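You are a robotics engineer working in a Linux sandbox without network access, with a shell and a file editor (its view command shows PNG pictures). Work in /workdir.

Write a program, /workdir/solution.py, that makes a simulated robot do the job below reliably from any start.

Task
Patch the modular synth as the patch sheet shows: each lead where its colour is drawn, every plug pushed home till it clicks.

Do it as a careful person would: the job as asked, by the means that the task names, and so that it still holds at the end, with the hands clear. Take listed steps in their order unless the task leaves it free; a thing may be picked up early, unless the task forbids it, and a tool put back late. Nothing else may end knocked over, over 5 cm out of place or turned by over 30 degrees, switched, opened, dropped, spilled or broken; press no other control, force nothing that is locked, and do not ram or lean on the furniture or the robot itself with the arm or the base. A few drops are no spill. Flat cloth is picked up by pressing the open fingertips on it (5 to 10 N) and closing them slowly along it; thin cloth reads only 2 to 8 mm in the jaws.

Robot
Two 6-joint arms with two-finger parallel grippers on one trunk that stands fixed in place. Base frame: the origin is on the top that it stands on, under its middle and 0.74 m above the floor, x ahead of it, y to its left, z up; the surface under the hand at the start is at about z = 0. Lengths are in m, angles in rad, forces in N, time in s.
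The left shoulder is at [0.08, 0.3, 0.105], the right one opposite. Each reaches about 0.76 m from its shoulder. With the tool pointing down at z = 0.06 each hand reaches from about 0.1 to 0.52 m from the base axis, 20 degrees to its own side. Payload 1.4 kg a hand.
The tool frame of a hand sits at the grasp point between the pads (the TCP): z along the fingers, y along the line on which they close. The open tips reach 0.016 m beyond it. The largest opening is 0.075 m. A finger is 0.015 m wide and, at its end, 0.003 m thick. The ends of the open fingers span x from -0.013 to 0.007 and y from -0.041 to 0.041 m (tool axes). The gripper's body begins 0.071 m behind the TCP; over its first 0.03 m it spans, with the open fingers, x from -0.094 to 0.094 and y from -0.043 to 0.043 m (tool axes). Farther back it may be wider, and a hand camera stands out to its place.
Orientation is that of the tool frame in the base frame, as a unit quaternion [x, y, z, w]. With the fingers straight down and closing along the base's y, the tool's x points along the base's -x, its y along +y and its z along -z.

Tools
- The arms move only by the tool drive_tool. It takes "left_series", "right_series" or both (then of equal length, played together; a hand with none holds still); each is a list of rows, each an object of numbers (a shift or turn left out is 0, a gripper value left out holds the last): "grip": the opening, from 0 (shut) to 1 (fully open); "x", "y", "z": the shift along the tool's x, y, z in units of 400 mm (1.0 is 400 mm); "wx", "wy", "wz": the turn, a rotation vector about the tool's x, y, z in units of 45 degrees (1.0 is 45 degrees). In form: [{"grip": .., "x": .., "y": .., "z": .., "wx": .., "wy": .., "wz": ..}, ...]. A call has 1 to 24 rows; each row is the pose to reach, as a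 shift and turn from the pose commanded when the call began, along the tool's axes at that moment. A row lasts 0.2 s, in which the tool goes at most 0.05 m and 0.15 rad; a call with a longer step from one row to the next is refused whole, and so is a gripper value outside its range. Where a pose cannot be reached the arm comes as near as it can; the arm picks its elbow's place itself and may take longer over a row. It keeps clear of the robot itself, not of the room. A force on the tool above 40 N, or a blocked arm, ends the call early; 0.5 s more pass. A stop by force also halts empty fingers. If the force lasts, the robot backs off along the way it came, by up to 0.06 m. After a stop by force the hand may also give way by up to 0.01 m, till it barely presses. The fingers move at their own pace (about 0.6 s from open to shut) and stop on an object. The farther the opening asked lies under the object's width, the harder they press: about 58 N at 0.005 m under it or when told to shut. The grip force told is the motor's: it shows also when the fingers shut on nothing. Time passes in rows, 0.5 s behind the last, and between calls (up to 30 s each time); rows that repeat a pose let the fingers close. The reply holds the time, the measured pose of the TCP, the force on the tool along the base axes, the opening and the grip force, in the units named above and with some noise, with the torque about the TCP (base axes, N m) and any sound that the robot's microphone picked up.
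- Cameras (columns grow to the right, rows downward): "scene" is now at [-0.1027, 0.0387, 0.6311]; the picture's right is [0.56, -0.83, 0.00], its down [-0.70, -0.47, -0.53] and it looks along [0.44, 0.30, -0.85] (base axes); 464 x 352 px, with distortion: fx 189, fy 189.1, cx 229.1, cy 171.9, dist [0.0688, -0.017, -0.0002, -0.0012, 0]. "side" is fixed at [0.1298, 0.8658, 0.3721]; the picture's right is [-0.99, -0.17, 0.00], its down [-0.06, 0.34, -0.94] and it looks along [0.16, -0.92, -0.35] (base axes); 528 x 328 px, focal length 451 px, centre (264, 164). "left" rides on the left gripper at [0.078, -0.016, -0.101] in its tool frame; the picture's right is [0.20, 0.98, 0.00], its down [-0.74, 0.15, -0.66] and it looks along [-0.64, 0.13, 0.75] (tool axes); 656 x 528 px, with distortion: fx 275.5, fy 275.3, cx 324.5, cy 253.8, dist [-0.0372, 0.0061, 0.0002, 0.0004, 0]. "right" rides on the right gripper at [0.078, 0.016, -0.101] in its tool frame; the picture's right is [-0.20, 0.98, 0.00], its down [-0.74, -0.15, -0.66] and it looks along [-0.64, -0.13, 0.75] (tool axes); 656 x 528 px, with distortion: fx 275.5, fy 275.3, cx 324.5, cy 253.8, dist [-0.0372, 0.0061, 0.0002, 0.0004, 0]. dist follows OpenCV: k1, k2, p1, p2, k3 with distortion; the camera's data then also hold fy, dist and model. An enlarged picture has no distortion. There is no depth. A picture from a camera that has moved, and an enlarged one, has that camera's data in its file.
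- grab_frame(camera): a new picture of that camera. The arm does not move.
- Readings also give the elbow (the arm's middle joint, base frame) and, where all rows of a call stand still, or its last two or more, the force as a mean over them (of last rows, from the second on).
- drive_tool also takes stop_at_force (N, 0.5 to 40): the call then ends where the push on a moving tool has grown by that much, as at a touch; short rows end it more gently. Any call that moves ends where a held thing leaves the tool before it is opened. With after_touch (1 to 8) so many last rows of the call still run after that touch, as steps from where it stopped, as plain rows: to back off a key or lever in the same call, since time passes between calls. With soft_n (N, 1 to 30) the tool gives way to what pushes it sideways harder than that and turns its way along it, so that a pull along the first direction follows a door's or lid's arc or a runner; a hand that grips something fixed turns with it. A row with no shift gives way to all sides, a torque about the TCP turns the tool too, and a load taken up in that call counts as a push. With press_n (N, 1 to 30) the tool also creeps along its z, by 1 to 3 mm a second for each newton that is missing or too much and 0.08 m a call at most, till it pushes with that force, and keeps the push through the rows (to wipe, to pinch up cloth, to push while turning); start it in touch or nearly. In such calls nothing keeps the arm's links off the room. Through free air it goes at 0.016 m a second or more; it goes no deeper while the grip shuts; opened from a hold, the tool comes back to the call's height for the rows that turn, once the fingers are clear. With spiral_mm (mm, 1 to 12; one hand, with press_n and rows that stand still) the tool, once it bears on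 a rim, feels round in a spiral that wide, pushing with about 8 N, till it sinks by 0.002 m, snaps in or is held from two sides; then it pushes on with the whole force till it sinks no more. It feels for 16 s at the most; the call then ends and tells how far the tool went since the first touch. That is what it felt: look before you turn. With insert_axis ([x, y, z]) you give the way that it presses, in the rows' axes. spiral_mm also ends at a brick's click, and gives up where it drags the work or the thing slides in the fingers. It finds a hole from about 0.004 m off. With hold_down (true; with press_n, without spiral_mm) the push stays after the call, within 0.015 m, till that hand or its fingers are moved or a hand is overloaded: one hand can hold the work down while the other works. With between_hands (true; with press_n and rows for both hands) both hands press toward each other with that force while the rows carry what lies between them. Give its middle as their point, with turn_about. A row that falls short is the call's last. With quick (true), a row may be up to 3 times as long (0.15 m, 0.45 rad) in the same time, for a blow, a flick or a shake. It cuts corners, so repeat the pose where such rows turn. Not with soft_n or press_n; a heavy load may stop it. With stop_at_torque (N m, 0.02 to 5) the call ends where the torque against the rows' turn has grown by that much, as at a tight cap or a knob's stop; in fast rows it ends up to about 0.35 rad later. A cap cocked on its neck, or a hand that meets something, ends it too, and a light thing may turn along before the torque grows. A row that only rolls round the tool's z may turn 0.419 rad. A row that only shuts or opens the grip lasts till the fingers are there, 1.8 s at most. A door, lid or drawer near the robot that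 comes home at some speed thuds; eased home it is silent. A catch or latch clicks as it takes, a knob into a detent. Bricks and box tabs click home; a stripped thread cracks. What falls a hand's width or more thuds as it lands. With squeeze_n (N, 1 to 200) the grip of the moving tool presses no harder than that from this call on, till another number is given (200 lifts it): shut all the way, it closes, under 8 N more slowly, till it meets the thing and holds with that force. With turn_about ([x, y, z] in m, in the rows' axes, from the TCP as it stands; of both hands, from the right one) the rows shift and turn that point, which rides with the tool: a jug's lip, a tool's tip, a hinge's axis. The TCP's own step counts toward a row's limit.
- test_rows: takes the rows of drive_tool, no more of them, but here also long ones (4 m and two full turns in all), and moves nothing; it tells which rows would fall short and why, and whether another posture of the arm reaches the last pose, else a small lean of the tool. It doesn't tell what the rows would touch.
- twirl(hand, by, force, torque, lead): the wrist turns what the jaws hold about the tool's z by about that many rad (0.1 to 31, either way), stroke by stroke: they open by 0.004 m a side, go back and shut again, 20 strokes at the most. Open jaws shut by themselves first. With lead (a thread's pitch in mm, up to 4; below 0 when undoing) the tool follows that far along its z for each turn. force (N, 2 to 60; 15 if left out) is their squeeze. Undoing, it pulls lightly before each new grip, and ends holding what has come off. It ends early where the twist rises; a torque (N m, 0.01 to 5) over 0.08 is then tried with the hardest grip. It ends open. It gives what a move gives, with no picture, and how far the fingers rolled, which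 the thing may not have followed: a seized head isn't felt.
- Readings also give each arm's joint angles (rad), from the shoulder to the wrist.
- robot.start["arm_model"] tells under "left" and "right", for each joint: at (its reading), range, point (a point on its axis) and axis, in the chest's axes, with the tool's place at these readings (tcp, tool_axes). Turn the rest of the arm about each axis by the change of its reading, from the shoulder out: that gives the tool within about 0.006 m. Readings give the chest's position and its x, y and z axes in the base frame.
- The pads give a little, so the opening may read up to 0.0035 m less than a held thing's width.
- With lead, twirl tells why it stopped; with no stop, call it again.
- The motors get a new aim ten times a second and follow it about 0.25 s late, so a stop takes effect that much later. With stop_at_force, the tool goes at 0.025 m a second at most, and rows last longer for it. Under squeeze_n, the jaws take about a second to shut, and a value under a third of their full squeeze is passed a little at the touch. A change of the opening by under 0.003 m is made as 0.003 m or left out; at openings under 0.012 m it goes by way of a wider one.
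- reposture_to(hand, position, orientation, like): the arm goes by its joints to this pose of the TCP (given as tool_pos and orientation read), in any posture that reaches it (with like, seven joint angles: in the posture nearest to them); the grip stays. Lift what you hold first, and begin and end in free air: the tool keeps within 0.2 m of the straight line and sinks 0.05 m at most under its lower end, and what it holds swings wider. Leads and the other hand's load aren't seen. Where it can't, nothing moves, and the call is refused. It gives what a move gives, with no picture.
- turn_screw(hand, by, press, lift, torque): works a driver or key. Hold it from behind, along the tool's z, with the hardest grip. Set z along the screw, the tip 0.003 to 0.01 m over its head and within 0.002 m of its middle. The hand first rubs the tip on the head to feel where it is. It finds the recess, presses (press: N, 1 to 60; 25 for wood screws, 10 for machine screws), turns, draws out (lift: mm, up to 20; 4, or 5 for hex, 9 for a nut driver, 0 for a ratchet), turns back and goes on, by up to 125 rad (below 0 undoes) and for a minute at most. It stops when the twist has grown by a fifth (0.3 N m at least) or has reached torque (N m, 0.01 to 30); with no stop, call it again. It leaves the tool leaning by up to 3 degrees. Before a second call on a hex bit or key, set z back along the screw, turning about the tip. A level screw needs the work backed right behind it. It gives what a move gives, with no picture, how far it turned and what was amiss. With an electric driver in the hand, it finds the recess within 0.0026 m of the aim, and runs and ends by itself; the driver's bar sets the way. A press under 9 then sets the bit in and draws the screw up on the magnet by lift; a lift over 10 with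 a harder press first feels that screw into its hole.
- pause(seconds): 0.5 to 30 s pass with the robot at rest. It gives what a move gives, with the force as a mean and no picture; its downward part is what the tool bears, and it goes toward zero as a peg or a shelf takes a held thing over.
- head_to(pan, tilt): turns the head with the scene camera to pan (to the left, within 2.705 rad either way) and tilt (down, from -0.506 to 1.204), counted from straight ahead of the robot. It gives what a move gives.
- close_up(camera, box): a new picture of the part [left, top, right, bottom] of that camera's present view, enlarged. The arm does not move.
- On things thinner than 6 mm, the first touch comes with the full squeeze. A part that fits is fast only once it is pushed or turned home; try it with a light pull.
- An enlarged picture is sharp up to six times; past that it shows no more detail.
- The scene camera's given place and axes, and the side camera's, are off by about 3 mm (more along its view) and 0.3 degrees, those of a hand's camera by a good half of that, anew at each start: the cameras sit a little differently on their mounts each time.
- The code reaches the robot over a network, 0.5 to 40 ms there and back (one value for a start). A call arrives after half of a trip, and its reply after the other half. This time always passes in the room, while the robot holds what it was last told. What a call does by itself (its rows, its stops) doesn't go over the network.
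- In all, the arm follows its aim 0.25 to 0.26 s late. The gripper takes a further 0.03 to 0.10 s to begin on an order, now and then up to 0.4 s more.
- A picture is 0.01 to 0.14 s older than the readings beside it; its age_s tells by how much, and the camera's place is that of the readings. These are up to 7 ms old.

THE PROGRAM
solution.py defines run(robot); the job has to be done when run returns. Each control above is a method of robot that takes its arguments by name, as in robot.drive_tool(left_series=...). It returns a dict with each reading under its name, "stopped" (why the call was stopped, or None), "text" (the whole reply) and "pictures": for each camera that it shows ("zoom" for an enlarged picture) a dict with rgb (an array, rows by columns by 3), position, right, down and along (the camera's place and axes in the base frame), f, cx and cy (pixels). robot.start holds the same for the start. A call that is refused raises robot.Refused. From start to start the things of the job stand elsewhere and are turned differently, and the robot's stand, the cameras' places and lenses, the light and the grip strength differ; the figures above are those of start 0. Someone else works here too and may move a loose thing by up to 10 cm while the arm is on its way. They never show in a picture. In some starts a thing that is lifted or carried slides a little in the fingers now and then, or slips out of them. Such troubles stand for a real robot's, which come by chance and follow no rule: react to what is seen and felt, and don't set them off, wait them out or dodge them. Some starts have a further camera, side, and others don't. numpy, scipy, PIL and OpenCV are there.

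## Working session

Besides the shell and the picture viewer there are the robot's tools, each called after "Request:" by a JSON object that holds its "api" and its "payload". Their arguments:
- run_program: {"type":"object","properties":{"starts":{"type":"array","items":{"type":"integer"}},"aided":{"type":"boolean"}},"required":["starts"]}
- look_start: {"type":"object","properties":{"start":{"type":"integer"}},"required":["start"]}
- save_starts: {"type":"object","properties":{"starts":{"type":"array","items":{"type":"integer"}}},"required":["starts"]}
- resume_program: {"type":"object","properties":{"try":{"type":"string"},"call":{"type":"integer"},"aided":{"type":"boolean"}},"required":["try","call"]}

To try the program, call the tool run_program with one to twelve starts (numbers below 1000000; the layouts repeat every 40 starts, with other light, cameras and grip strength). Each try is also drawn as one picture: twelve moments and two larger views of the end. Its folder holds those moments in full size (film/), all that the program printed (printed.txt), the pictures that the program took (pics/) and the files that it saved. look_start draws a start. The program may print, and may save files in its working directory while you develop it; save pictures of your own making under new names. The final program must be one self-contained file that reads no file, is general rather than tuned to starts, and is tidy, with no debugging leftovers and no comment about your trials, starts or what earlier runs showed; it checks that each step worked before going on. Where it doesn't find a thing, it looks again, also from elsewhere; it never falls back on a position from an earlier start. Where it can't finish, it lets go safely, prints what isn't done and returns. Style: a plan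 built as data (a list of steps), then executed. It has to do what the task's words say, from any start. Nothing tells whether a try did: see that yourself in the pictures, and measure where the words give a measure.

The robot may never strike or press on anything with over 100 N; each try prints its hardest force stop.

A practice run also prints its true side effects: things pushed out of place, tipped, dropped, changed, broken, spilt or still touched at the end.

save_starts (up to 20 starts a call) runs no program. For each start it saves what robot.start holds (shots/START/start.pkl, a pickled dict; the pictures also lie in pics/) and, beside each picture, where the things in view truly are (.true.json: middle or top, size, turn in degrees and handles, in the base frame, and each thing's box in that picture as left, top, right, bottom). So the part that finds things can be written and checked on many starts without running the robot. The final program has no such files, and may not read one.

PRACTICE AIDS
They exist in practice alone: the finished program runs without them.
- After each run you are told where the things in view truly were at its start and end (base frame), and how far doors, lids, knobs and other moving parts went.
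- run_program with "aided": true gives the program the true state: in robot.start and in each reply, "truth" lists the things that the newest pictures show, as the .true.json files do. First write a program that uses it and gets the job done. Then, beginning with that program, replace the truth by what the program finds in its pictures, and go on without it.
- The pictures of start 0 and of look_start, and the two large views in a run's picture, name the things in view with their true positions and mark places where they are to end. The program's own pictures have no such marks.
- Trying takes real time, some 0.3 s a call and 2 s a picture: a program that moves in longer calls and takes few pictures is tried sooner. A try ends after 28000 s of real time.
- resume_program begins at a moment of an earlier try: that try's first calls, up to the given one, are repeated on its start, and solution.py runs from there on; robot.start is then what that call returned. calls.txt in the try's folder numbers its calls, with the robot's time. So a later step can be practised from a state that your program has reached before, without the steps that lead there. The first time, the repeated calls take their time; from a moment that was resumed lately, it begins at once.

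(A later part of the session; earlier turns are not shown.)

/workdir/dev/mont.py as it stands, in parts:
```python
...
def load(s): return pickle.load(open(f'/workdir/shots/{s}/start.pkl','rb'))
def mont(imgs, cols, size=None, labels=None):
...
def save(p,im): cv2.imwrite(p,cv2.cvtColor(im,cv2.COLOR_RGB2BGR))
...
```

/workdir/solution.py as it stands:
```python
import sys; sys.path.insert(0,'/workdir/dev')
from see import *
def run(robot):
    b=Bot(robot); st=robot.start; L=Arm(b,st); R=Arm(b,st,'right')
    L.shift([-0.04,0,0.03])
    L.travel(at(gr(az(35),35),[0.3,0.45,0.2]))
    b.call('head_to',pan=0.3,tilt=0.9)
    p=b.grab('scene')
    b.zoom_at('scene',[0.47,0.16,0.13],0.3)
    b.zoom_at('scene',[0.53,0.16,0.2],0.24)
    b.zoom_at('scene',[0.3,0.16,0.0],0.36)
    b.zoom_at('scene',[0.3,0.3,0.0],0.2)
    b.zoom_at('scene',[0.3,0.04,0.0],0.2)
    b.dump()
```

View /workdir/dev/v/a.png

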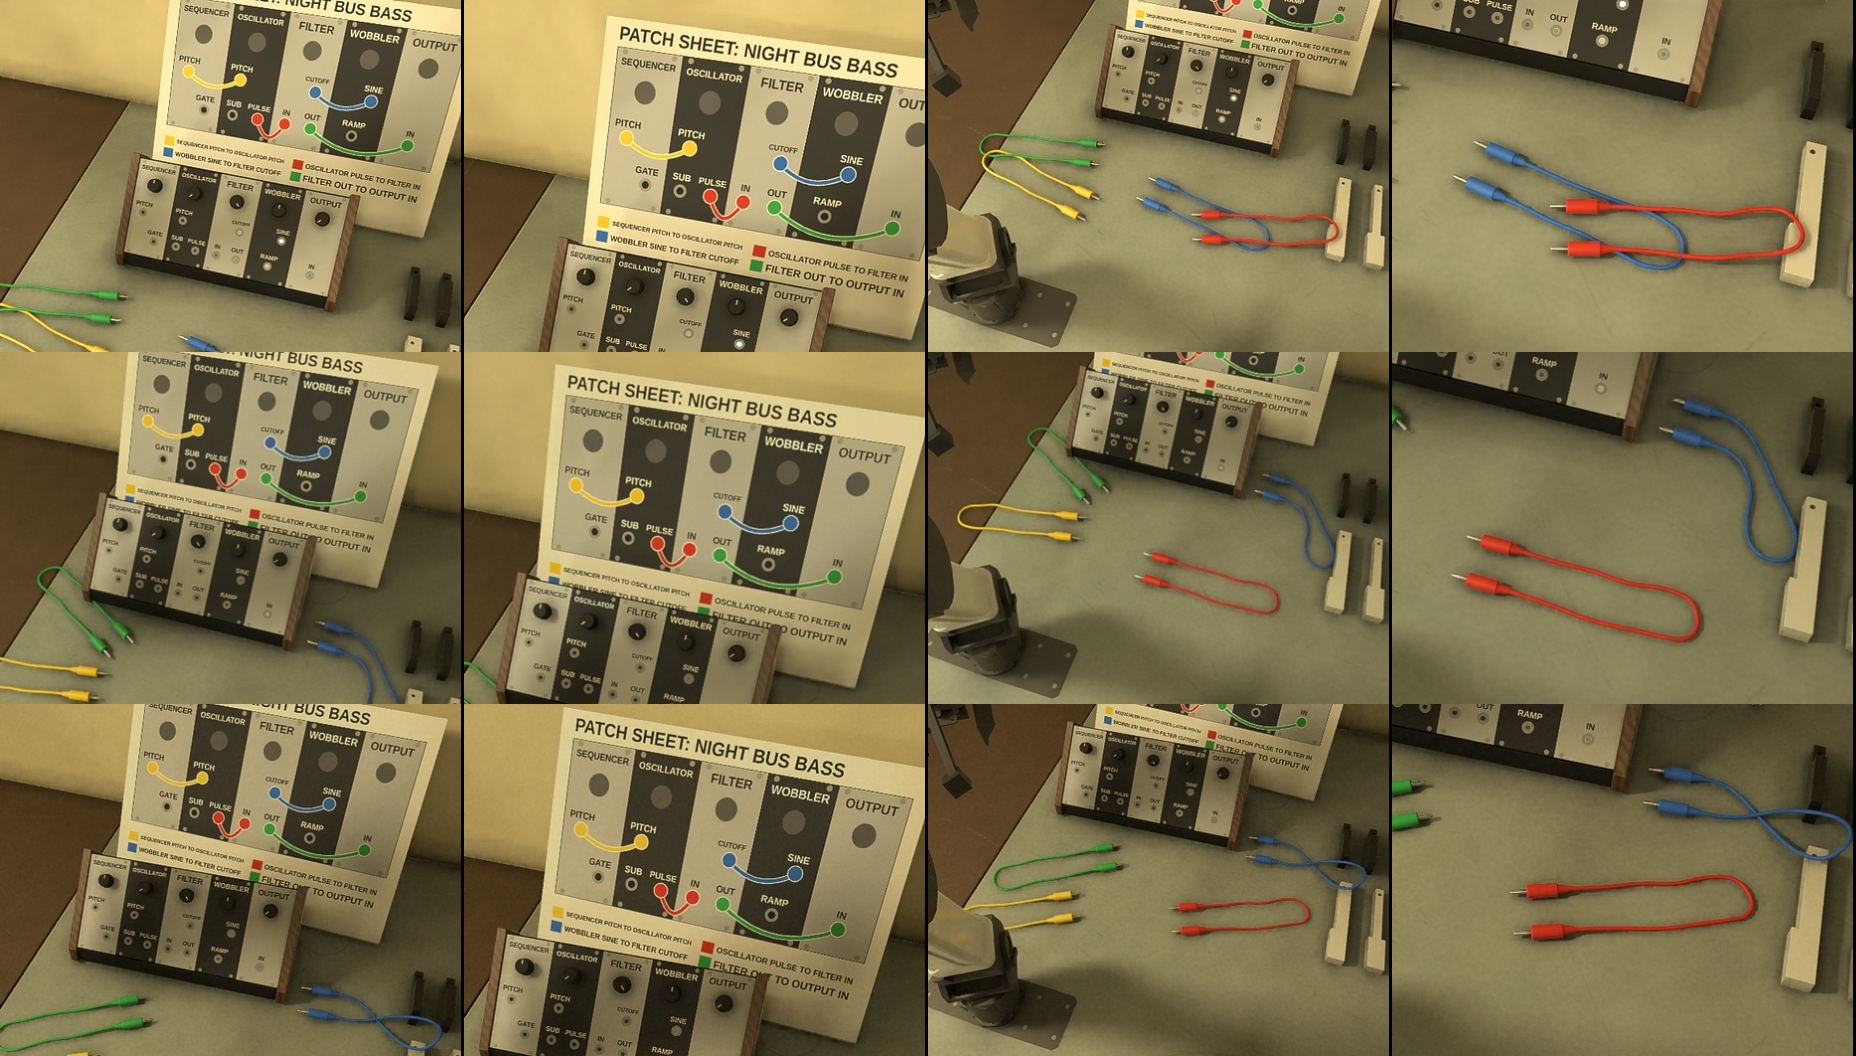

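```bash
mkdir -p /workdir/src; cd /workdir/src; cat > a_base.py <<'E'
"""Patch the modular synth as its patch sheet shows.

A plug lies flat on the table but has to be pushed in along the fingers, so each one changes hands twice:
the left hand picks it up, the right hand holds it by its pin, and the left hand takes it again from behind
and pushes it home. Every approach is steered by the camera of the hand that makes it.
"""
import cv2
import numpy as np
from scipy import ndimage as ndi
from scipy.spatial.transform import Rotation

# ---------------------------------------------------------------- geometry

MM = 1e-3
UP = np.array([0.0, 0.0, 1.0])
inv = np.linalg.inv
norm = np.linalg.norm


def unit(v):
    return np.asarray(v, float) / norm(v)


def rot(vector):
    return Rotation.from_rotvec(vector).as_matrix()


def rotvec(R):
    return Rotation.from_matrix(R).as_rotvec()


def heading(degrees):
    return np.array([np.cos(np.radians(degrees)), np.sin(np.radians(degrees)), 0.0])


def axes(z, x):
    """The rotation with this z axis whose x axis is nearest to x."""
    z = unit(z)
    x = unit(x - z * np.dot(x, z))
    return np.c_[x, np.cross(z, x), z]


def pose(R, place=(0, 0, 0), point=(0, 0, 0)):
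    """The pose with rotation R that has its own `point` at `place`."""
    M = np.eye(4)
    M[:3, :3], M[:3, 3] = R, place - R @ point
    return M


def shifted(M, by):
    return pose(M[:3, :3], M[:3, 3] + by)


def apply(M, points):
    return np.asarray(points, float) @ M[:3, :3].T + M[:3, 3]


def nudged(M, x):
    return M @ pose(rot(x[3:]), x[:3])


def between(A, B, t):
    return pose(A[:3, :3] @ rot(rotvec(A[:3, :3].T @ B[:3, :3]) * t), A[:3, 3] * (1 - t) + B[:3, 3] * t)


def apart(A, B):
    return norm(A[:3, 3] - B[:3, 3]), norm(rotvec(A[:3, :3].T @ B[:3, :3]))


def solve_pose(M, residuals, weights, damping):
    """A few reweighted Gauss-Newton steps on the first len(damping) freedoms of the pose M."""
    n = len(damping)
    for _ in range(5):
        e = residuals(M)
        J = np.stack([(residuals(nudged(M, d)) - e) / 1e-5 for d in np.eye(6)[:n] * 1e-5], 1)
        w = weights(e)
        x = np.linalg.solve(J.T @ (J * w[:, None]) + np.diag(damping), -J.T @ (w * e))
        M = nudged(M, np.r_[x, np.zeros(6 - n)])
    return M


# ---------------------------------------------------------------- pictures

COLOURS = ("red", "green", "blue", "yellow")


def sample(image, uv, outside=0.0):
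    uv = np.asarray(uv, np.float32)
    return cv2.remap(image, uv[..., 0], uv[..., 1], cv2.INTER_LINEAR, borderValue=outside)


def colour_cast(rgb):
    """A camera's colour cast: the commonest nearly neutral colour in one of its pictures."""
    pixels = rgb[::3, ::3].reshape(-1, 3) + 4.0
    ratio = np.log(pixels / pixels[:, 1:2])[(pixels[:, 1] > 35) & (pixels.max(1) < 250)]
    cast = np.array([0.03, 0.0, -0.35])
    for radius in (0.3, 0.2, 0.15):
        near = norm(ratio - cast, axis=1) < radius
        if near.sum() > 30:
            cast = np.median(ratio[near], 0)
    return np.exp(cast).astype(np.float32)


class Picture:
    def __init__(self, data, cast, position=None):
        self.rgb = data["rgb"].astype(np.float32)
        self.cast = cast
        self.position = np.array(data["position"] if position is None else position, float)
        self.R = Rotation.from_matrix(np.c_[data["right"], data["down"], data["along"]]).as_matrix()
        self.f = np.array([data["f"], data.get("fy", data["f"])], float)
        self.centre = np.array([data["cx"], data["cy"]], float)
        self.dist = np.array(data.get("dist", np.zeros(5)), float)
        self.size = np.array(self.rgb.shape[1::-1])
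        self.tints = {}

    def depth(self, points):
        return (points - self.position) @ self.R[:, 2]

    def scale(self, point):
        """Pixels per millimetre at this point."""
        return self.f[0] * MM / max(self.depth(point), 0.02)

    def project(self, points):
        d = (np.asarray(points, float) - self.position) @ self.R
        x = np.clip(d[..., :2] / np.maximum(d[..., 2:], 1e-3), -2, 2)
        k1, k2, p1, p2 = self.dist[:4]
        a, b = x[..., :1], x[..., 1:]
        r2 = a * a + b * b
        x = x * (1 + k1 * r2 + k2 * r2 ** 2) + np.concatenate(
            [2 * p1 * a * b + p2 * (r2 + 2 * a * a), p1 * (r2 + 2 * b * b) + 2 * p2 * a * b], -1)
        return x * self.f + self.centre

    def point_at(self, uv, depth):
        x = cv2.undistortPoints(((uv - self.centre) / self.f).reshape(1, 1, 2), np.eye(3), self.dist)
        return self.position + self.R @ np.r_[x.ravel(), 1] * depth

    def tint(self, colour):
        """How much each pixel has this colour: about 1 on a lead, 0 on anything neutral."""
        if colour not in self.tints:
            r, g, b = cv2.split(cv2.GaussianBlur((self.rgb + 4) / self.cast, (0, 0), 0.7))
            if colour == "red":
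                excess = (r - np.maximum(g, b)) / 0.68
            elif colour == "green":
                excess = (g - np.maximum(r, b)) / 0.52
            elif colour == "blue":
                excess = (b - np.maximum(r, 0.9 * g)) / 0.6
            else:
                excess = (g - b - 2 * np.maximum(0, 0.7 * r - g) - 2 * np.maximum(0, g - r)) / 0.5
            self.tints[colour] = np.clip(excess / (np.maximum(np.maximum(r, g), b) + 12), 0, 1)
        return self.tints[colour]


E
cat > b_panel.py <<'E'
# ---------------------------------------------------------------- the panel and its drawing on the sheet
# Panel frame: origin in the middle of the face, x to the right, y up the slope, z out of it. Layout in mm.

JACKS = {
    "sequencer pitch": (-123, -6), "oscillator pitch": (-67, -6), "filter cutoff": (11, -6),
    "wobbler sine": (67, -6), "sequencer gate": (-101, -42), "oscillator sub": (-69.5, -42),
    "oscillator pulse": (-42.5, -42), "filter in": (-13.5, -42), "filter out": (13.5, -42),
    "wobbler ramp": (56, -42), "output in": (112, -42),
}
MODULES = range(-112, 113, 56)
KNOBS = [(u, 32) for u in MODULES]
SCREWS = [(u + du, v) for u in MODULES for du in (-21, 21) for v in (-61, 61)]
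PANEL_SLOPE, PANEL_HEIGHT = 45, 0.0754
JACK_RADIUS = 5.7


def on_panel(uv, height=0.0):
    uv = np.asarray(uv, float) * MM
    return np.concatenate([uv, np.full(uv.shape[:-1] + (1,), height)], -1)


def is_dark(u):
    return (abs(u) > 28) & (abs(u) < 84)


def facing_robot(place, slope):
    """A panel frame at this place that leans back from the robot."""
    up = rot([0, -np.radians(slope), 0])[:, 0]
    return pose(np.c_[[0, -1, 0], up, np.cross([0, -1, 0], up)], place)


def panel_edges():
    """Rows of (u, v, direction toward the light side, weight) along the edges on the panel."""
    edges = []
    for u in (-84, -28, 28, 84):
        side = 1 if is_dark(u - 1) else -1
        edges += [(u + 0.4 * side, v, side, 0, 1.0) for v in range(-60, 61, 3)]
    for u in range(-136, 137, 3):
        if not is_dark(u - 2) and not is_dark(u + 2):
            edges += [(u, -64, 0, 1, 0.5), (u, 64, 0, -1, 0.5)]
    for (u, v), radius, n in [(c, JACK_RADIUS, 16) for c in JACKS.values()] + [(c, 2.3, 8) for c in SCREWS]:
        side = -1 if is_dark(u) else 1
        for a in np.arange(n) * 2 * np.pi / n:
            edges.append((u + radius * np.cos(a), v + radius * np.sin(a), side * np.cos(a), side * np.sin(a), 1.0))
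    return np.array(edges)


def panel_grid(cell, margin=0):
    half_u, half_v = 146 + margin, 70 + margin
    return np.dstack(np.meshgrid(np.arange(-half_u, half_u, cell) + cell / 2,
                                 np.arange(half_v, -half_v, -cell) - cell / 2))


def panel_image(cell, on_paper):
    grid = panel_grid(cell)
    u, v = grid[..., 0], grid[..., 1]
    image = np.where(is_dark(u), 0.15, 1.0)
    image[(abs(u) > 140) | (abs(v) > 64)] = 1.25 if on_paper else 0.15
    for centre in JACKS.values():
        image[norm(grid - centre, axis=2) < JACK_RADIUS] = 0.7
    for centre in KNOBS:
        image[norm(grid - centre, axis=2) < 9] = 0.35 if on_paper else 0.1
    return image.astype(np.float32)


def search_panel(picture, guess, reach, turns, scales, on_paper=False, cell=2.0):
    """The best match of the panel's pattern within `reach` mm of the guess, and its score."""
    def slopes(image):
        image = cv2.GaussianBlur(image, (0, 0), 1.0)
        return cv2.Sobel(image, -1, 1, 0) / 8, cv2.Sobel(image, -1, 0, 1) / 8

    grey = cv2.GaussianBlur(np.log(picture.rgb.mean(2) + 12), (0, 0), 0.8)
    pattern = slopes(panel_image(cell, on_paper))
    n = int(reach / cell)
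    grid = panel_grid(cell, n * cell)
    best, best_score = guess, -1
    for turn in turns:
        M = guess @ pose(rot(UP * np.radians(turn)))
        for scale in scales:
            seen = slopes(sample(grey, picture.project(apply(M, on_panel(grid * scale))), np.nan))
            strength = np.hypot(*seen) + 0.06
            match = sum(cv2.matchTemplate(np.nan_to_num(s / strength), p, cv2.TM_CCORR)
                        for s, p in zip(seen, pattern)) / np.hypot(*pattern).sum()
            _, score, _, (i, j) = cv2.minMaxLoc(match)
            if score > best_score:
                middle = apply(M, on_panel(np.array([i - n, n - j]) * cell * scale))
                best = pose(M[:3, :3], picture.position + (middle - picture.position) / scale)
                best_score = score
    return best, best_score


def fit_panel(picture, M):
    """The panel's pose refined on its edges, and the share of the edges that agree with it."""
    grey = cv2.GaussianBlur(picture.rgb.mean(2), (0, 0), 0.6)
    edges = panel_edges()
    points, normals = on_panel(edges[:, :2]), on_panel(edges[:, 2:4])
    rows = np.arange(len(edges))
    for span in (7, 5, 3, 2, 1.2, 1.0):
        t, dt = np.linspace(-span, span, 41, retstep=True)
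        profile = sample(grey, picture.project(apply(M, points[:, None] + normals[:, None] * t[:, None])), np.nan)
        seen = ~np.isnan(profile).any(1)
        profile = np.nan_to_num(profile)
        rise = np.gradient(ndi.gaussian_filter1d(profile, 0.3 / dt, axis=1, mode="nearest"), axis=1) / dt
        i = np.clip((rise * np.exp(-0.5 * (t / span) ** 2)).argmax(1), 1, 39)
        before, peak, after = rise[rows, i - 1], rise[rows, i], rise[rows, i + 1]
        contrast = peak / (profile.mean(1) + 20)
        seen &= (peak >= before) & (peak >= after) & (contrast > 0.04)
        offset = t[i] + dt * np.clip(0.5 * (before - after) / np.minimum(before - 2 * peak + after, -1e-6), -1, 1)
        found = points + normals * offset[:, None]
        hit = picture.project(apply(M, found))
        along = picture.project(apply(M, found + 0.3 * np.cross(normals, UP))) - hit
        across = along[:, ::-1] * [1, -1] / (norm(along, axis=1, keepdims=True) + 1e-9) / picture.scale(M[:3, 3])
        trust = seen * edges[:, 4] * np.clip(contrast / 0.15, 0, 1)

        def residuals(M):
            return ((picture.project(apply(M, points)) - hit) * across).sum(1)

        M = solve_pose(M, residuals, lambda e: trust / (1 + (4 * e / span) ** 2) ** 2, [1e3] * 3 + [10] * 3)
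    return M, np.mean(seen & (abs(residuals(M)) < 0.4))


def read_sheet(picture, panel):
    """{colour: its two jacks} as the sheet behind the synth shows it, or None if it can't be read for sure."""
    above = apply(panel, on_panel((0, 190), -0.02))
    matches = [search_panel(picture, facing_robot(above, slope), 170, (-8, -4, 0, 4, 8),
                            np.arange(0.96, 1.35, 0.05), on_paper=True) for slope in (60, 75)]
    drawing = max(matches, key=lambda match: match[1])[0]
    grid = panel_grid(0.5, 8)
    uv = picture.project(apply(drawing, on_panel(grid)))
    names, places = list(JACKS), np.array(list(JACKS.values()), float)
    patch, discs, jacks = {}, [], []
    for colour in COLOURS:
        thickness = ndi.distance_transform_edt(sample(picture.tint(colour), uv) > 0.4)
        thickness[(abs(grid[..., 1] + 24) > 32)] = 0
        labels, count = ndi.label(thickness > max(7, 0.75 * thickness.max()))
        found = [grid[labels == k + 1].mean(0) for k in range(count)]
        nearest = [norm(places - disc, axis=1).argmin() for disc in found]
        if count == 2:
            patch[colour] = [names[k] for k in nearest]
            discs += found
            jacks += nearest
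        elif count:
            return None
    if len(set(jacks)) < max(len(jacks), 6):
        return None
    H = cv2.findHomography(np.array(discs), places[jacks])[0]
    if H is None or norm(cv2.perspectiveTransform(np.array([discs]), H)[0] - places[jacks], axis=1).max() > 3:
        return None
    return patch


E
cat > c_plug.py <<'E'
# ---------------------------------------------------------------- plugs
# Plug frame: origin at the shoulder, where the pin leaves the body; z toward the pin's tip.

def rings(*sections):
    """Points on circles about the z axis, each given as (z, radius) in mm."""
    a = np.arange(48) * np.pi / 24
    return np.vstack([np.c_[r * np.cos(a), r * np.sin(a), np.full(48, z)] for z, r in sections]) * MM


BODY = rings((0, 5.15), (-0.8, 5.88), (-25.2, 5.88), (-26, 5.15))
TAPER = rings((-26, 4.1), (-36, 2.6))
PLUG_RADIUS = 5.9 * MM
PLUG_TIP, PLUG_MIDDLE, PLUG_TAIL = UP * 14 * MM, UP * -13 * MM, UP * -36 * MM


def plug_at(shoulder, direction):
    return pose(axes(direction, np.eye(3)[np.argmin(np.abs(direction))]), shoulder)


def filled(shape, *outlines):
    """A mask of the convex hulls of these sets of pixel positions."""
    mask = np.zeros(shape, np.uint8)
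    for uv in outlines:
        cv2.fillConvexPoly(mask, cv2.convexHull((uv * 16).astype(np.int32)), 1, 8, 4)
    return mask.astype(np.float32)


def outline(picture, M):
    """Points of the plug that lie on its outline in the picture, with the outline's outward normals."""
    hulls = []
    for part in (BODY, TAPER):
        uv = picture.project(apply(M, part)).astype(np.float32)
        corners = cv2.convexHull(uv, returnPoints=False)[:, 0]
        hulls.append((part[corners], uv[corners]))
    spacing = max(cv2.arcLength(hulls[0][1], True) / 140, 0.1)
    points, normals = [], []
    for (part, uv), (_, other) in zip(hulls, hulls[::-1]):
        sides = np.roll(uv, -1, 0) - uv
        lengths = norm(sides, axis=1) + 1e-9
        starts = np.r_[0, np.cumsum(lengths)]
        s = np.arange(0, starts[-1] - 1e-3, spacing)
        j = np.searchsorted(starts, s, side="right") - 1
        x = part[j] + (np.roll(part, -1, 0) - part)[j] * ((s - starts[j]) / lengths[j])[:, None]
        free = [cv2.pointPolygonTest(other, (u, v), True) < -spacing for u, v in picture.project(apply(M, x))]
        keep = np.array(free, bool) & (x[:, 2] > PLUG_TAIL[2] + MM)
        points.append(x[keep])
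        normals.append((sides[j, ::-1] * [1, -1] / lengths[j, None])[keep])
    return np.vstack(points), np.vstack(normals)


def fit_plug(picture, colour, M, turn, depth, length=0.04):
    """The plug's pose refined on the outline of its front `length`, and the share of it that agrees.

    `turn` (rad) and `depth` (m) tell how far the pose may be off in direction and in distance from the camera.
    """
    tint, rgb = picture.tint(colour), cv2.GaussianBlur(picture.rgb, (0, 0), 0.7)
    first, ray = M, unit(M[:3, 3] - picture.position)
    for span in (4, 3, 2, 1.2, 0.8, 0.6):
        points, normals = outline(picture, M)
        front = points[:, 2] > -length
        points, normals = points[front], normals[front]
        if len(points) < 10:
            return first, 0.0
        scale = picture.scale(M[:3, 3])
        half = max(span * scale, 2.5)
        t, dt = np.linspace(-half, half, 41, retstep=True)
        uv = picture.project(apply(M, points))
        lines = uv[:, None] + normals[:, None] * t[:, None]
        profile = sample(tint, lines, np.nan)
        k = max(1, round(max(1.5, 0.3 * scale) / dt))
        padded = np.pad(np.nan_to_num(profile), ((0, 0), (k, k)), mode="edge")
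        drop = padded[:, :-2 * k] - padded[:, 2 * k:]
        i = (ndi.gaussian_filter1d(drop, k / 2, axis=1) * np.exp(-0.5 * (t / half) ** 2)).argmax(1)
        seen = ~np.isnan(profile).any(1) & (drop[np.arange(len(i)), i] > 0.22) & (i > 0) & (i < 40)
        edge = (np.gradient(sample(rgb, lines), axis=1) ** 2).sum(2) ** 2
        edge *= abs(t - t[i][:, None]) <= max(2, 0.25 * scale)
        hit = uv + normals * (edge @ t / (edge.sum(1) + 1e-9))[:, None]

        def residuals(M):
            return np.r_[((picture.project(apply(M, points)) - hit) * normals).sum(1) / scale,
                         0.5 * np.cross(M[:3, 2], first[:3, 2]) / turn, 0.5 * (M[:3, 3] - first[:3, 3]) @ ray / depth]

        def weights(e):
            return np.r_[seen / (1 + (e[:-4] / (0.3 * span)) ** 2) ** 2, np.ones(4)]

        M = solve_pose(M, residuals, weights, [3e3] * 3 + [3] * 2)
    return M, np.mean(seen & (abs(residuals(M)[:-4]) < 0.35))


def spot_plug(picture, colour, guess, reach):
    """The guess, shifted across the view onto the most plug-like patch of colour within about `reach`."""
    middle, n = apply(guess, PLUG_MIDDLE), 45
    scale = picture.scale(middle)
    k = min(1.0, 1.5 / scale)
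    tint = cv2.resize(np.clip(picture.tint(colour) / 0.6, 0, 1), None, fx=k, fy=k, interpolation=cv2.INTER_AREA)
    centre = picture.project(middle) * k
    body = filled((2 * n + 1, 2 * n + 1), picture.project(apply(guess, BODY)) * k - centre + n)
    rim = cv2.dilate(body, np.ones((7, 7))) - body
    match = cv2.matchTemplate(np.pad(tint, n), body / (body.sum() + 1) - 0.6 * rim / (rim.sum() + 1), cv2.TM_CCORR)
    v, u = np.indices(match.shape)
    match -= 0.15 * ((u - centre[0]) ** 2 + (v - centre[1]) ** 2) / (reach / MM * scale * k) ** 2
    best = np.unravel_index(match.argmax(), match.shape)[::-1]
    return shifted(guess, picture.point_at(np.array(best) / k, picture.depth(middle)) - middle), match.max()


E
cat > d_table.py <<'E'
# ---------------------------------------------------------------- what lies on the table

class TableMap:
    """The table in front of the robot seen from above, a cell to the millimetre: one layer for each colour."""
    CORNER, SHAPE = np.array([0.07, -0.22]), (490, 800)

    def __init__(self, pictures, panel, plugged):
        self.eye = pictures[0].position
        cells = self.place(np.moveaxis(np.indices(self.SHAPE), 0, -1))
        self.layers = {colour: np.zeros(self.SHAPE, np.float32) for colour in COLOURS}
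        inset = np.zeros(self.SHAPE)
        for picture in pictures:
            uv = picture.project(cells)
            margin = np.minimum(uv, picture.size - 1 - uv).min(2)
            better, inset = margin > inset, np.maximum(inset, margin)
            for colour, layer in self.layers.items():
                layer[better] = sample(picture.tint(colour), uv)[better]
        synth = apply(panel, [(u, v, h) for u in (-0.154, 0.154) for v, h in ((-0.066, 0.004), (0.07, 0.004))])
        hidden = [np.vstack([synth, synth * [1, 1, 0]])] + [apply(M, np.vstack([BODY, TAPER]) * 1.2) for M in plugged]
        self.open = 1 - filled(self.SHAPE, *[self.shadow(points) for points in hidden])
        for layer in self.layers.values():
            layer[:] = np.clip((layer - 0.2) / 0.4, 0, 1) * self.open

    def place(self, cells):
        xy = self.CORNER + np.asarray(cells) * MM
        return np.concatenate([xy, np.full(xy.shape[:-1] + (1,), PLUG_RADIUS)], -1)

    def shadow(self, points):
        """The map's (column, row) that these points cover for the camera."""
        rays = points - self.eye
        xy = self.eye[:2] + rays[..., :2] * (PLUG_RADIUS - self.eye[2]) / rays[..., 2:]
        return ((xy - self.CORNER) / MM)[..., ::-1]

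    def plugs(self, colour):
        """Poses of the plugs of this colour, the clearest first."""
        layer, found = self.layers[colour], []
        thick = cv2.blur(layer, (9, 9))
        while thick.max() > 0.55 and len(found) < 12:
            cell = np.array(np.unravel_index(thick.argmax(), self.SHAPE))
            score, M = self.match_plug(layer, cell)
            found.append((score, M))
            cv2.circle(thick, cell[::-1].tolist(), 6, 0, -1)
            if score > 0.5:
                thick *= 1 - filled(self.SHAPE, self.shadow(apply(M, np.vstack([BODY, TAPER]))))
        plugs = []
        for score, M in sorted(found, key=lambda item: -item[0]):
            middle = apply(M, PLUG_MIDDLE)
            offsets = [apply(inv(other), middle) - PLUG_MIDDLE for _, other in plugs]
            if score > 0.5 and all(norm(d[:2]) > 0.009 or abs(d[2]) > 0.028 for d in offsets):
                plugs.append((score, M))
        self.scores = [round(s, 2) for s, _ in plugs], [round(s, 2) for s, _ in found]  #D
        return [M for _, M in plugs]

    def match_plug(self, layer, cell, n=42, reach=14):
        patch = cv2.getRectSubPix(layer, (2 * (n + reach) + 1,) * 2, cell[::-1].astype(float).tolist())
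        best = (-1, None)
        for angle in range(0, 360, 6):
            M = pose(axes(heading(angle), UP), self.place(cell), PLUG_MIDDLE)
            body, tail, nose = [filled((2 * n + 1,) * 2, self.shadow(apply(M, part)) - cell[::-1] + n)
                                for part in (BODY, TAPER, rings((2, 4), (12, 4)))]
            tail, nose = tail * (1 - body), nose * (1 - body)
            rim = cv2.dilate(body, np.ones((7, 7))) * (1 - body) * (1 - tail)
            pattern = sum(weight * part / (part.sum() + 1)
                          for weight, part in ((0.8, body), (0.2, tail), (-0.5, rim), (-0.2, nose)))
            _, score, _, (column, row) = cv2.minMaxLoc(cv2.matchTemplate(patch, pattern, cv2.TM_CCORR))
            if score > best[0]:
                best = (score, shifted(M, np.array([row - reach, column - reach, 0]) * MM))
        return best

    def pieces(self, colour):
        """Into how many pieces other leads that lie across it cut this lead."""
        labels, _ = ndi.label(self.layers[colour] > 0.5, np.ones((3, 3)))
        return int((np.bincount(labels.ravel())[1:] > 40).sum())


E
cat > ../dev/build.py <<'E'
import glob,sys,re
src=''.join(open(f).read() for f in sorted(glob.glob('/workdir/src/[a-y]_*.py')))
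open('/workdir/dev/main.py','w').write(src)
if len(sys.argv)>1:
    if sys.argv[1]=='final': src=''.join(l for l in src.splitlines(True) if not l.rstrip().endswith('#D'))
    else: src+=open('/workdir/src/z_debug.py').read()
    open('/workdir/solution.py','w').write(src.rstrip('\n')+'\n')
E
cd ../dev; python3 build.py; cat > t3.py <<'E'
from main import *; from mont import *; import json,time,glob
np.set_printoptions(precision=4,suppress=True,linewidth=160)
ims=[]
for s in (0,2,5,9,11,25):
    l=pickle.load(open(f'/workdir/runs/023_start{s}/log.pkl','rb')); cast=colour_cast(load(s)['pictures']['scene']['rgb'])
    zs=[Picture(r['pictures']['zoom'],cast) for n,k,r in l if n=='close_up']
    t=time.time(); M,sc=search_panel(zs[0],facing_robot([0.44,0.16,PANEL_HEIGHT],45),170,(-6,-3,0,3,6),(0.94,1,1.06)); t1=time.time()
    M,g=fit_panel(zs[0],M); t2=time.time()
    print(s,cast,round(sc,2),round(g,2),M[:3,3],M[:3,2],apply(M,[0,0.032,0]))
    print(read_sheet(zs[0],M)); t3=time.time()
    tm=TableMap(zs[3:5],M,[]); im=np.zeros(tm.SHAPE+(3,),np.float32)
    for c,col in zip(COLOURS,((255,0,0),(0,255,0),(60,100,255),(255,255,0))):
        im+=tm.layers[c][...,None]*col
    im=np.clip(im+(1-tm.open[...,None])*50,0,255).astype(np.uint8)
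    for c in COLOURS:
        ps=tm.plugs(c); print('  ',c,tm.pieces(c),[(apply(P,UP*-0.011)[:2].round(3)) for P in ps],tm.scores[0],len(tm.scores[1]))
        for P in ps:
            a,b=tm.shadow(apply(P,[PLUG_TAIL,PLUG_TIP])).astype(int); cv2.arrowedLine(im,tuple(a.tolist()),tuple(b.tolist()),(255,255,255),1)
    print('   times',np.diff([t,t1,t2,t3,time.time()]).round(2))
    ims.append(im[::-1,::-1].copy())
save('v/a.png',mont(ims,3,(640,392)))
E
python3 t3.py
```

```text
0 [1.1443 1.     0.6442] 0.61 0.13 [0.4329 0.1453 0.0745] [-0.7017 -0.0191  0.7122] [0.4557 0.1458 0.097 ]
{'red': ['oscillator pulse', 'filter in'], 'green': ['output in', 'filter out'], 'blue': ['filter cutoff', 'wobbler sine'], 'yellow': ['sequencer pitch', 'oscillator pitch']}
   red 1 [array([0.256, 0.069]), array([0.219, 0.058])] [0.92, 0.9] 12
   green 2 [array([0.324, 0.282]), array([0.287, 0.277])] [0.84, 0.82] 12
   blue 4 [array([0.287, 0.15 ]), array([0.249, 0.154]), array([ 0.253, -0.015])] [0.77, 0.73, 0.56] 12
   yellow 3 [array([0.201, 0.259]), array([0.238, 0.253]), array([0.265, 0.418])] [0.89, 0.87, 0.53] 12
   times [0.15 0.04 0.81 2.44]
2 [1.1242 1.     0.6531] 0.62 0.11 [0.444  0.2034 0.0718] [-0.7071 -0.0015  0.7071] [0.4667 0.2033 0.0945]
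{'red': ['oscillator pulse', 'filter in'], 'green': ['filter out', 'output in'], 'blue': ['filter cutoff', 'wobbler sine'], 'yellow': ['sequencer pitch', 'oscillator pitch']}
   red 1 [array([0.212, 0.141]), array([0.25 , 0.141])] [0.92, 0.89] 9
   green 2 [array([0.356, 0.278]), array([0.323, 0.298])] [0.81, 0.8] 12
   blue 1 [array([0.448, 0.004]), array([0.411, 0.008]), array([ 0.409, -0.026]), array([ 0.445, -0.031]), array([ 0.394, -0.048])] [0.85, 0.83, 0.56, 0.55, 0.55] 12
   yellow 3 [array([0.242, 0.289]), array([0.279, 0.294]), array([0.243, 0.459]), array([0.218, 0.447]), array([0.264, 0.421])] [0.91, 0.9, 0.6, 0.59, 0.59] 12
   times [0.11 0.04 0.57 2.14]
5 [1.1572 1.     0.6857] 0.57 0.11 [0.4387 0.1844 0.0823] [-0.7069 -0.046   0.7058] [0.4612 0.1856 0.105 ]
{'red': ['filter in', 'oscillator pulse'], 'green': ['output in', 'filter out'], 'blue': ['wobbler sine', 'filter cutoff'], 'yellow': ['oscillator pitch', 'sequencer pitch']}
   red 1 [array([0.228, 0.092]), array([0.264, 0.105])] [0.93, 0.93] 12
   green 2 [array([0.313, 0.219]), array([0.28, 0.2 ])] [0.91, 0.9] 11
   blue 1 [array([0.322, 0.071]), array([0.36 , 0.076]), array([0.367, 0.044]), array([ 0.367, -0.096])] [0.86, 0.86, 0.53, 0.5] 12
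   yellow 1 [array([0.222, 0.288]), array([0.259, 0.299]), array([0.203, 0.447]), array([0.171, 0.426]), array([0.207, 0.321])] [0.89, 0.87, 0.64, 0.54, 0.5] 12
   times [0.1  0.04 0.55 2.2 ]
9 [1.1202 1.     0.663 ] 0.55 0.12 [0.4319 0.2149 0.0782] [-0.704  -0.0396  0.7091] [0.4546 0.2159 0.1007]
{'red': ['oscillator pulse', 'filter in'], 'green': ['filter out', 'output in'], 'blue': ['filter cutoff', 'wobbler sine'], 'yellow': ['sequencer pitch', 'oscillator pitch']}
   red 1 [array([0.267, 0.106]), array([0.231, 0.092])] [0.92, 0.91] 12
   green 1 [array([0.334, 0.259]), array([0.301, 0.24 ])] [0.92, 0.91] 12
   blue 1 [array([0.425, 0.019]), array([0.386, 0.016]), array([ 0.412, -0.133])] [0.89, 0.89, 0.54] 12
   yellow 2 [array([0.198, 0.268]), array([0.232, 0.285]), array([0.184, 0.301])] [0.91, 0.9, 0.52] 12
   times [0.1  0.03 0.51 2.26]
11 [1.0723 1.     0.6905] 0.64 0.16 [0.4258 0.0896 0.0693] [-0.6943  0.0691  0.7163] [0.4487 0.0878 0.0916]
{'red': ['filter in', 'oscillator pulse'], 'green': ['output in', 'filter out'], 'blue': ['wobbler sine', 'filter cutoff'], 'yellow': ['oscillator pitch', 'sequencer pitch']}
   red 2 [array([ 0.228, -0.025]), array([ 0.265, -0.033])] [0.93, 0.92] 12
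   green 1 [array([0.328, 0.186]), array([0.291, 0.193])] [0.87, 0.87] 12
   blue 2 [array([0.3  , 0.086]), array([0.262, 0.088]), array([0.295, 0.053])] [0.9, 0.9, 0.51] 12
   yellow 3 [array([0.245, 0.261]), array([0.283, 0.261]), array([0.247, 0.423]), array([0.272, 0.428]), array([0.286, 0.37 ]), array([0.245, 0.367])] [0.9, 0.9, 0.63, 0.62, 0.58, 0.58] 12
   times [0.1  0.03 0.51 2.28]
25 [1.1556 1.     0.6937] 0.59 0.11 [0.4518 0.2018 0.0732] [-0.7063 -0.0118  0.7078] [0.4745 0.2022 0.0958]
{'red': ['filter in', 'oscillator pulse'], 'green': ['filter out', 'output in'], 'blue': ['filter cutoff', 'wobbler sine'], 'yellow': ['sequencer pitch', 'oscillator pitch']}
   red 1 [array([0.231, 0.145]), array([0.194, 0.139])] [0.92, 0.91] 12
   green 1 [array([0.344, 0.161]), array([0.307, 0.168])] [0.86, 0.85] 7
   blue 1 [array([0.472, 0.005]), array([ 0.435, -0.003]), array([ 0.478, -0.032]), array([ 0.434, -0.055])] [0.89, 0.89, 0.52, 0.5] 12
   yellow 2 [array([0.267, 0.234]), array([0.23 , 0.244])] [0.66, 0.63] 12
   times [0.11 0.04 0.56 2.08]
```

View /workdir/dev/v/a.png

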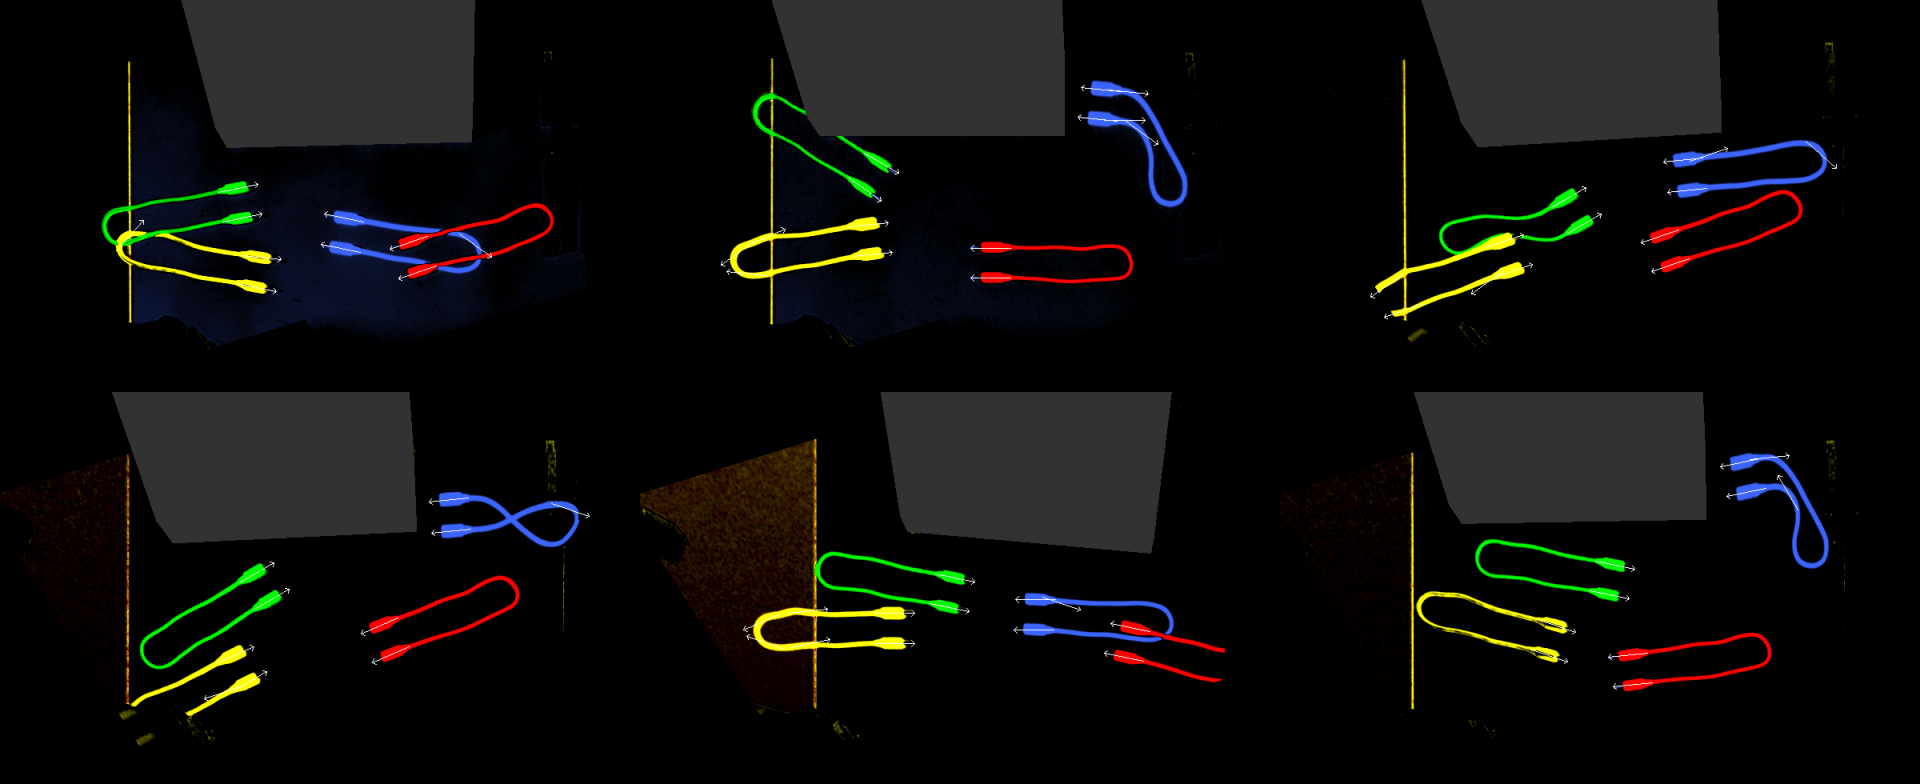

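```bash
cd /workdir/src; python3 - <<'E'
import re
s=open('a_base.py').read()
a=s.index('def colour_cast'); b=s.index('class Picture')
s=s[:a]+s[b:]
s=s.replace('def __init__(self, data, cast, position=None):','def __init__(self, data, cast=1.0, position=None):')
s=s.replace('''    def tint(self, colour):''','''    def table_colour(self):
        """The commonest colour of the table top, which serves as this camera's neutral."""
        table = np.dstack(np.meshgrid(np.linspace(0.15, 0.37, 60), np.linspace(-0.42, 0.42, 200), 0))
        pixels = sample(self.rgb, self.project(table)).reshape(-1, 3) + 4
        ratio = np.log(pixels / pixels[:, 1:2])[(pixels[:, 1] > 50) & (pixels.max(1) < 250)]
        cast = np.array([0.03, 0.0, -0.35])
        for radius in (0.3, 0.15, 0.1):
            near = norm(ratio - cast, axis=1) < radius
            if near.sum() > 30:
                cast = np.median(ratio[near], 0)
        return np.exp(cast).astype(np.float32)

    def tint(self, colour):''')
open('a_base.py','w').write(s)
s=open('d_table.py').read()
s=s.replace('''            body, tail, nose = [filled((2 * n + 1,) * 2, self.shadow(apply(M, part)) - cell[::-1] + n)
                                for part in (BODY, TAPER, rings((2, 4), (12, 4)))]
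''','''            body, tail, core, nose = [filled((2 * n + 1,) * 2, self.shadow(apply(M, part)) - cell[::-1] + n)
                                      for part in (BODY, TAPER, BODY * [0.4, 0.4, 1], rings((2, 4), (12, 4)))]
''').replace('''for weight, part in ((0.8, body), (0.2, tail), (-0.5, rim), (-0.2, nose)))''','''for weight, part in ((1.2, body), (-0.4, core), (0.2, tail), (-0.5, rim), (-0.2, nose)))''')
s=s.replace('''            layer[:] = np.clip((layer - 0.2) / 0.4, 0, 1) * self.open''','''            layer *= self.open
            full = np.clip(cv2.blur(layer, (7, 7)).max(), 0.6, 1)
            layer[:] = np.clip((layer / full - 0.45) / 0.3, 0, 1)''')
open('d_table.py','w').write(s)
E
cd ../dev; python3 build.py; cat > t3.py <<'E'
from main import *; from mont import *; import json,time,glob
np.set_printoptions(precision=3,suppress=True,linewidth=160)
ims=[]
for s in (0,2,5,9,11,25):
    l=pickle.load(open(f'/workdir/runs/023_start{s}/log.pkl','rb')); cast=Picture(load(s)['pictures']['scene']).table_colour()
    zs=[Picture(r['pictures']['zoom'],cast) for n,k,r in l if n=='close_up']
    M,sc=search_panel(zs[0],facing_robot([0.44,0.16,PANEL_HEIGHT],45),170,(-6,-3,0,3,6),(0.94,1,1.06)); M,g=fit_panel(zs[0],M)
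    print(s,cast,[Picture(load(s)['pictures'][c]).table_colour() for c in ('left','right')],read_sheet(zs[0],M) is not None,end=' ')
    for ps in (zs[3:5],zs[2:3]):
      tm=TableMap(ps,M,[]); print()
      for c in COLOURS:
        ps=tm.plugs(c); print('  ',c,tm.pieces(c),tm.scores[0],sorted(set(tm.scores[1])-set(tm.scores[0]))[-1:],end='')
    print()
for s in range(0,40,2): print(s,[Picture(load(s)['pictures'][c]).table_colour() for c in ('scene','left','right')])
E
python3 t3.py
```

```text
0 [1.06  1.    0.698] [array([1.014, 1.   , 0.73 ], dtype=float32), array([1.139, 1.   , 0.673], dtype=float32)] True 
   red 1 [0.87, 0.84] [0.68]   green 2 [0.86, 0.83] [0.65]   blue 4 [0.89, 0.87] [0.66]   yellow 2 [0.89, 0.88] [0.67]
   red 1 [0.87, 0.85] [0.68]   green 2 [0.87, 0.85] [0.66]   blue 4 [0.89, 0.87] [0.66]   yellow 2 [0.87, 0.87, 0.53, 0.52] [0.66]
2 [1.051 1.    0.699] [array([1.06 , 1.   , 0.712], dtype=float32), array([1.112, 1.   , 0.673], dtype=float32)] True 
   red 1 [0.83, 0.79] [0.67]   green 2 [0.81, 0.79] [0.63]   blue 1 [0.92, 0.89] [0.66]   yellow 1 [0.89, 0.89, 0.5, 0.5] [0.49]
   red 1 [0.83, 0.81] [0.67]   green 2 [0.8, 0.76] [0.75]   blue 1 [0.88, 0.88] [0.65]   yellow 1 [0.86, 0.85, 0.6, 0.57, 0.55] [0.66]
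5 [1.101 1.    0.708] [array([1.068, 1.   , 0.723], dtype=float32), array([1.099, 1.   , 0.692], dtype=float32)] True 
   red 1 [0.89, 0.87] [0.68]   green 2 [0.89, 0.87] [0.67]   blue 1 [0.91, 0.91] [0.67]   yellow 2 [0.92, 0.9, 0.51, 0.51] [0.68]
   red 1 [0.85, 0.84] [0.68]   green 3 [0.85, 0.84] [0.67]   blue 1 [0.88, 0.88] [0.66]   yellow 1 [0.89, 0.84, 0.58, 0.58, 0.55, 0.54] [0.65]
9 [1.077 1.    0.678] [array([1.112, 1.   , 0.707], dtype=float32), array([1.097, 1.   , 0.692], dtype=float32)] True 
   red 1 [0.85, 0.84] [0.67]   green 1 [0.89, 0.88] [0.66]   blue 1 [0.9, 0.89] [0.67]   yellow 2 [0.91, 0.9] [0.67]
   red 1 [0.84, 0.83] [0.67]   green 1 [0.87, 0.86] [0.67]   blue 1 [0.88, 0.87, 0.52] [0.65]   yellow 3 [0.87, 0.86] [0.67]
11 [1.056 1.    0.687] [array([1.075, 1.   , 0.691], dtype=float32), array([1.069, 1.   , 0.684], dtype=float32)] True 
   red 2 [0.87, 0.85] [0.67]   green 1 [0.83, 0.82] [0.66]   blue 2 [0.86, 0.86] [0.66]   yellow 1 [0.91, 0.87, 0.51] [0.47]
   red 2 [0.87, 0.86] [0.67]   green 1 [0.84, 0.82] [0.41]   blue 2 [0.86, 0.85] [0.65]   yellow 1 [0.87, 0.86, 0.62, 0.6, 0.6, 0.59] [0.66]
25 [1.103 1.    0.706] [array([1.096, 1.   , 0.718], dtype=float32), array([1.125, 1.   , 0.675], dtype=float32)] True 
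   red 1 [0.85, 0.84] [0.67]   green 1 [0.84, 0.83] [0.66]   blue 1 [0.91, 0.89] [0.67]   yellow 2 [0.79, 0.73] [0.56]
   red 1 [0.85, 0.84] [0.67]   green 1 [0.84, 0.83] [0.67]   blue 1 [0.88, 0.87] [0.68]   yellow 2 [0.76, 0.7] [0.37]
0 [array([1.06 , 1.   , 0.698], dtype=float32), array([1.014, 1.   , 0.73 ], dtype=float32), array([1.139, 1.   , 0.673], dtype=float32)]
2 [array([1.051, 1.   , 0.699], dtype=float32), array([1.06 , 1.   , 0.712], dtype=float32), array([1.112, 1.   , 0.673], dtype=float32)]
4 [array([1.127, 1.   , 0.707], dtype=float32), array([1.089, 1.   , 0.716], dtype=float32), array([1.079, 1.   , 0.703], dtype=float32)]
6 [array([1.117, 1.   , 0.693], dtype=float32), array([1.06 , 1.   , 0.726], dtype=float32), array([1.124, 1.   , 0.672], dtype=float32)]
8 [array([1.014, 1.   , 0.753], dtype=float32), array([1.061, 1.   , 0.742], dtype=float32), array([1.055, 1.   , 0.729], dtype=float32)]
10 [array([1.044, 1.   , 0.719], dtype=float32), array([1.087, 1.   , 0.694], dtype=float32), array([1.133, 1.   , 0.667], dtype=float32)]
12 [array([1.046, 1.   , 0.714], dtype=float32), array([1.027, 1.   , 0.736], dtype=float32), array([1.095, 1.   , 0.697], dtype=float32)]
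14 [array([1.037, 1.   , 0.679], dtype=float32), array([1.097, 1.   , 0.71 ], dtype=float32), array([1.12 , 1.   , 0.673], dtype=float32)]
16 [array([1.066, 1.   , 0.709], dtype=float32), array([1.071, 1.   , 0.711], dtype=float32), array([1.089, 1.   , 0.696], dtype=float32)]
18 [array([1.112, 1.   , 0.707], dtype=float32), array([1.054, 1.   , 0.742], dtype=float32), array([1.132, 1.   , 0.681], dtype=float32)]
20 [array([1.023, 1.   , 0.756], dtype=float32), array([1.048, 1.   , 0.759], dtype=float32), array([1.058, 1.   , 0.737], dtype=float32)]
22 [array([0.994, 1.   , 0.751], dtype=float32), array([1.032, 1.   , 0.729], dtype=float32), array([1.068, 1.   , 0.68 ], dtype=float32)]
24 [array([1.077, 1.   , 0.693], dtype=float32), array([1.078, 1.   , 0.702], dtype=float32), array([1.094, 1.   , 0.665], dtype=float32)]
26 [array([1.086, 1.   , 0.672], dtype=float32), array([1.131, 1.   , 0.674], dtype=float32), array([1.11 , 1.   , 0.664], dtype=float32)]
28 [array([1.103, 1.   , 0.722], dtype=float32), array([1.084, 1.   , 0.747], dtype=float32), array([1.157, 1.   , 0.68 ], dtype=float32)]
30 [array([1.099, 1.   , 0.7  ], dtype=float32), array([1.08 , 1.   , 0.715], dtype=float32), array([1.107, 1.   , 0.66 ], dtype=float32)]
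32 [array([1.046, 1.   , 0.712], dtype=float32), array([1.046, 1.   , 0.723], dtype=float32), array([1.052, 1.   , 0.705], dtype=float32)]
34 [array([1.084, 1.   , 0.743], dtype=float32), array([1.131, 1.   , 0.703], dtype=float32), array([1.082, 1.   , 0.688], dtype=float32)]
36 [array([1.09 , 1.   , 0.698], dtype=float32), array([1.079, 1.   , 0.695], dtype=float32), array([1.101, 1.   , 0.676], dtype=float32)]
38 [array([1.102, 1.   , 0.703], dtype=float32), array([1.093, 1.   , 0.723], dtype=float32), array([1.134, 1.   , 0.674], dtype=float32)]
```

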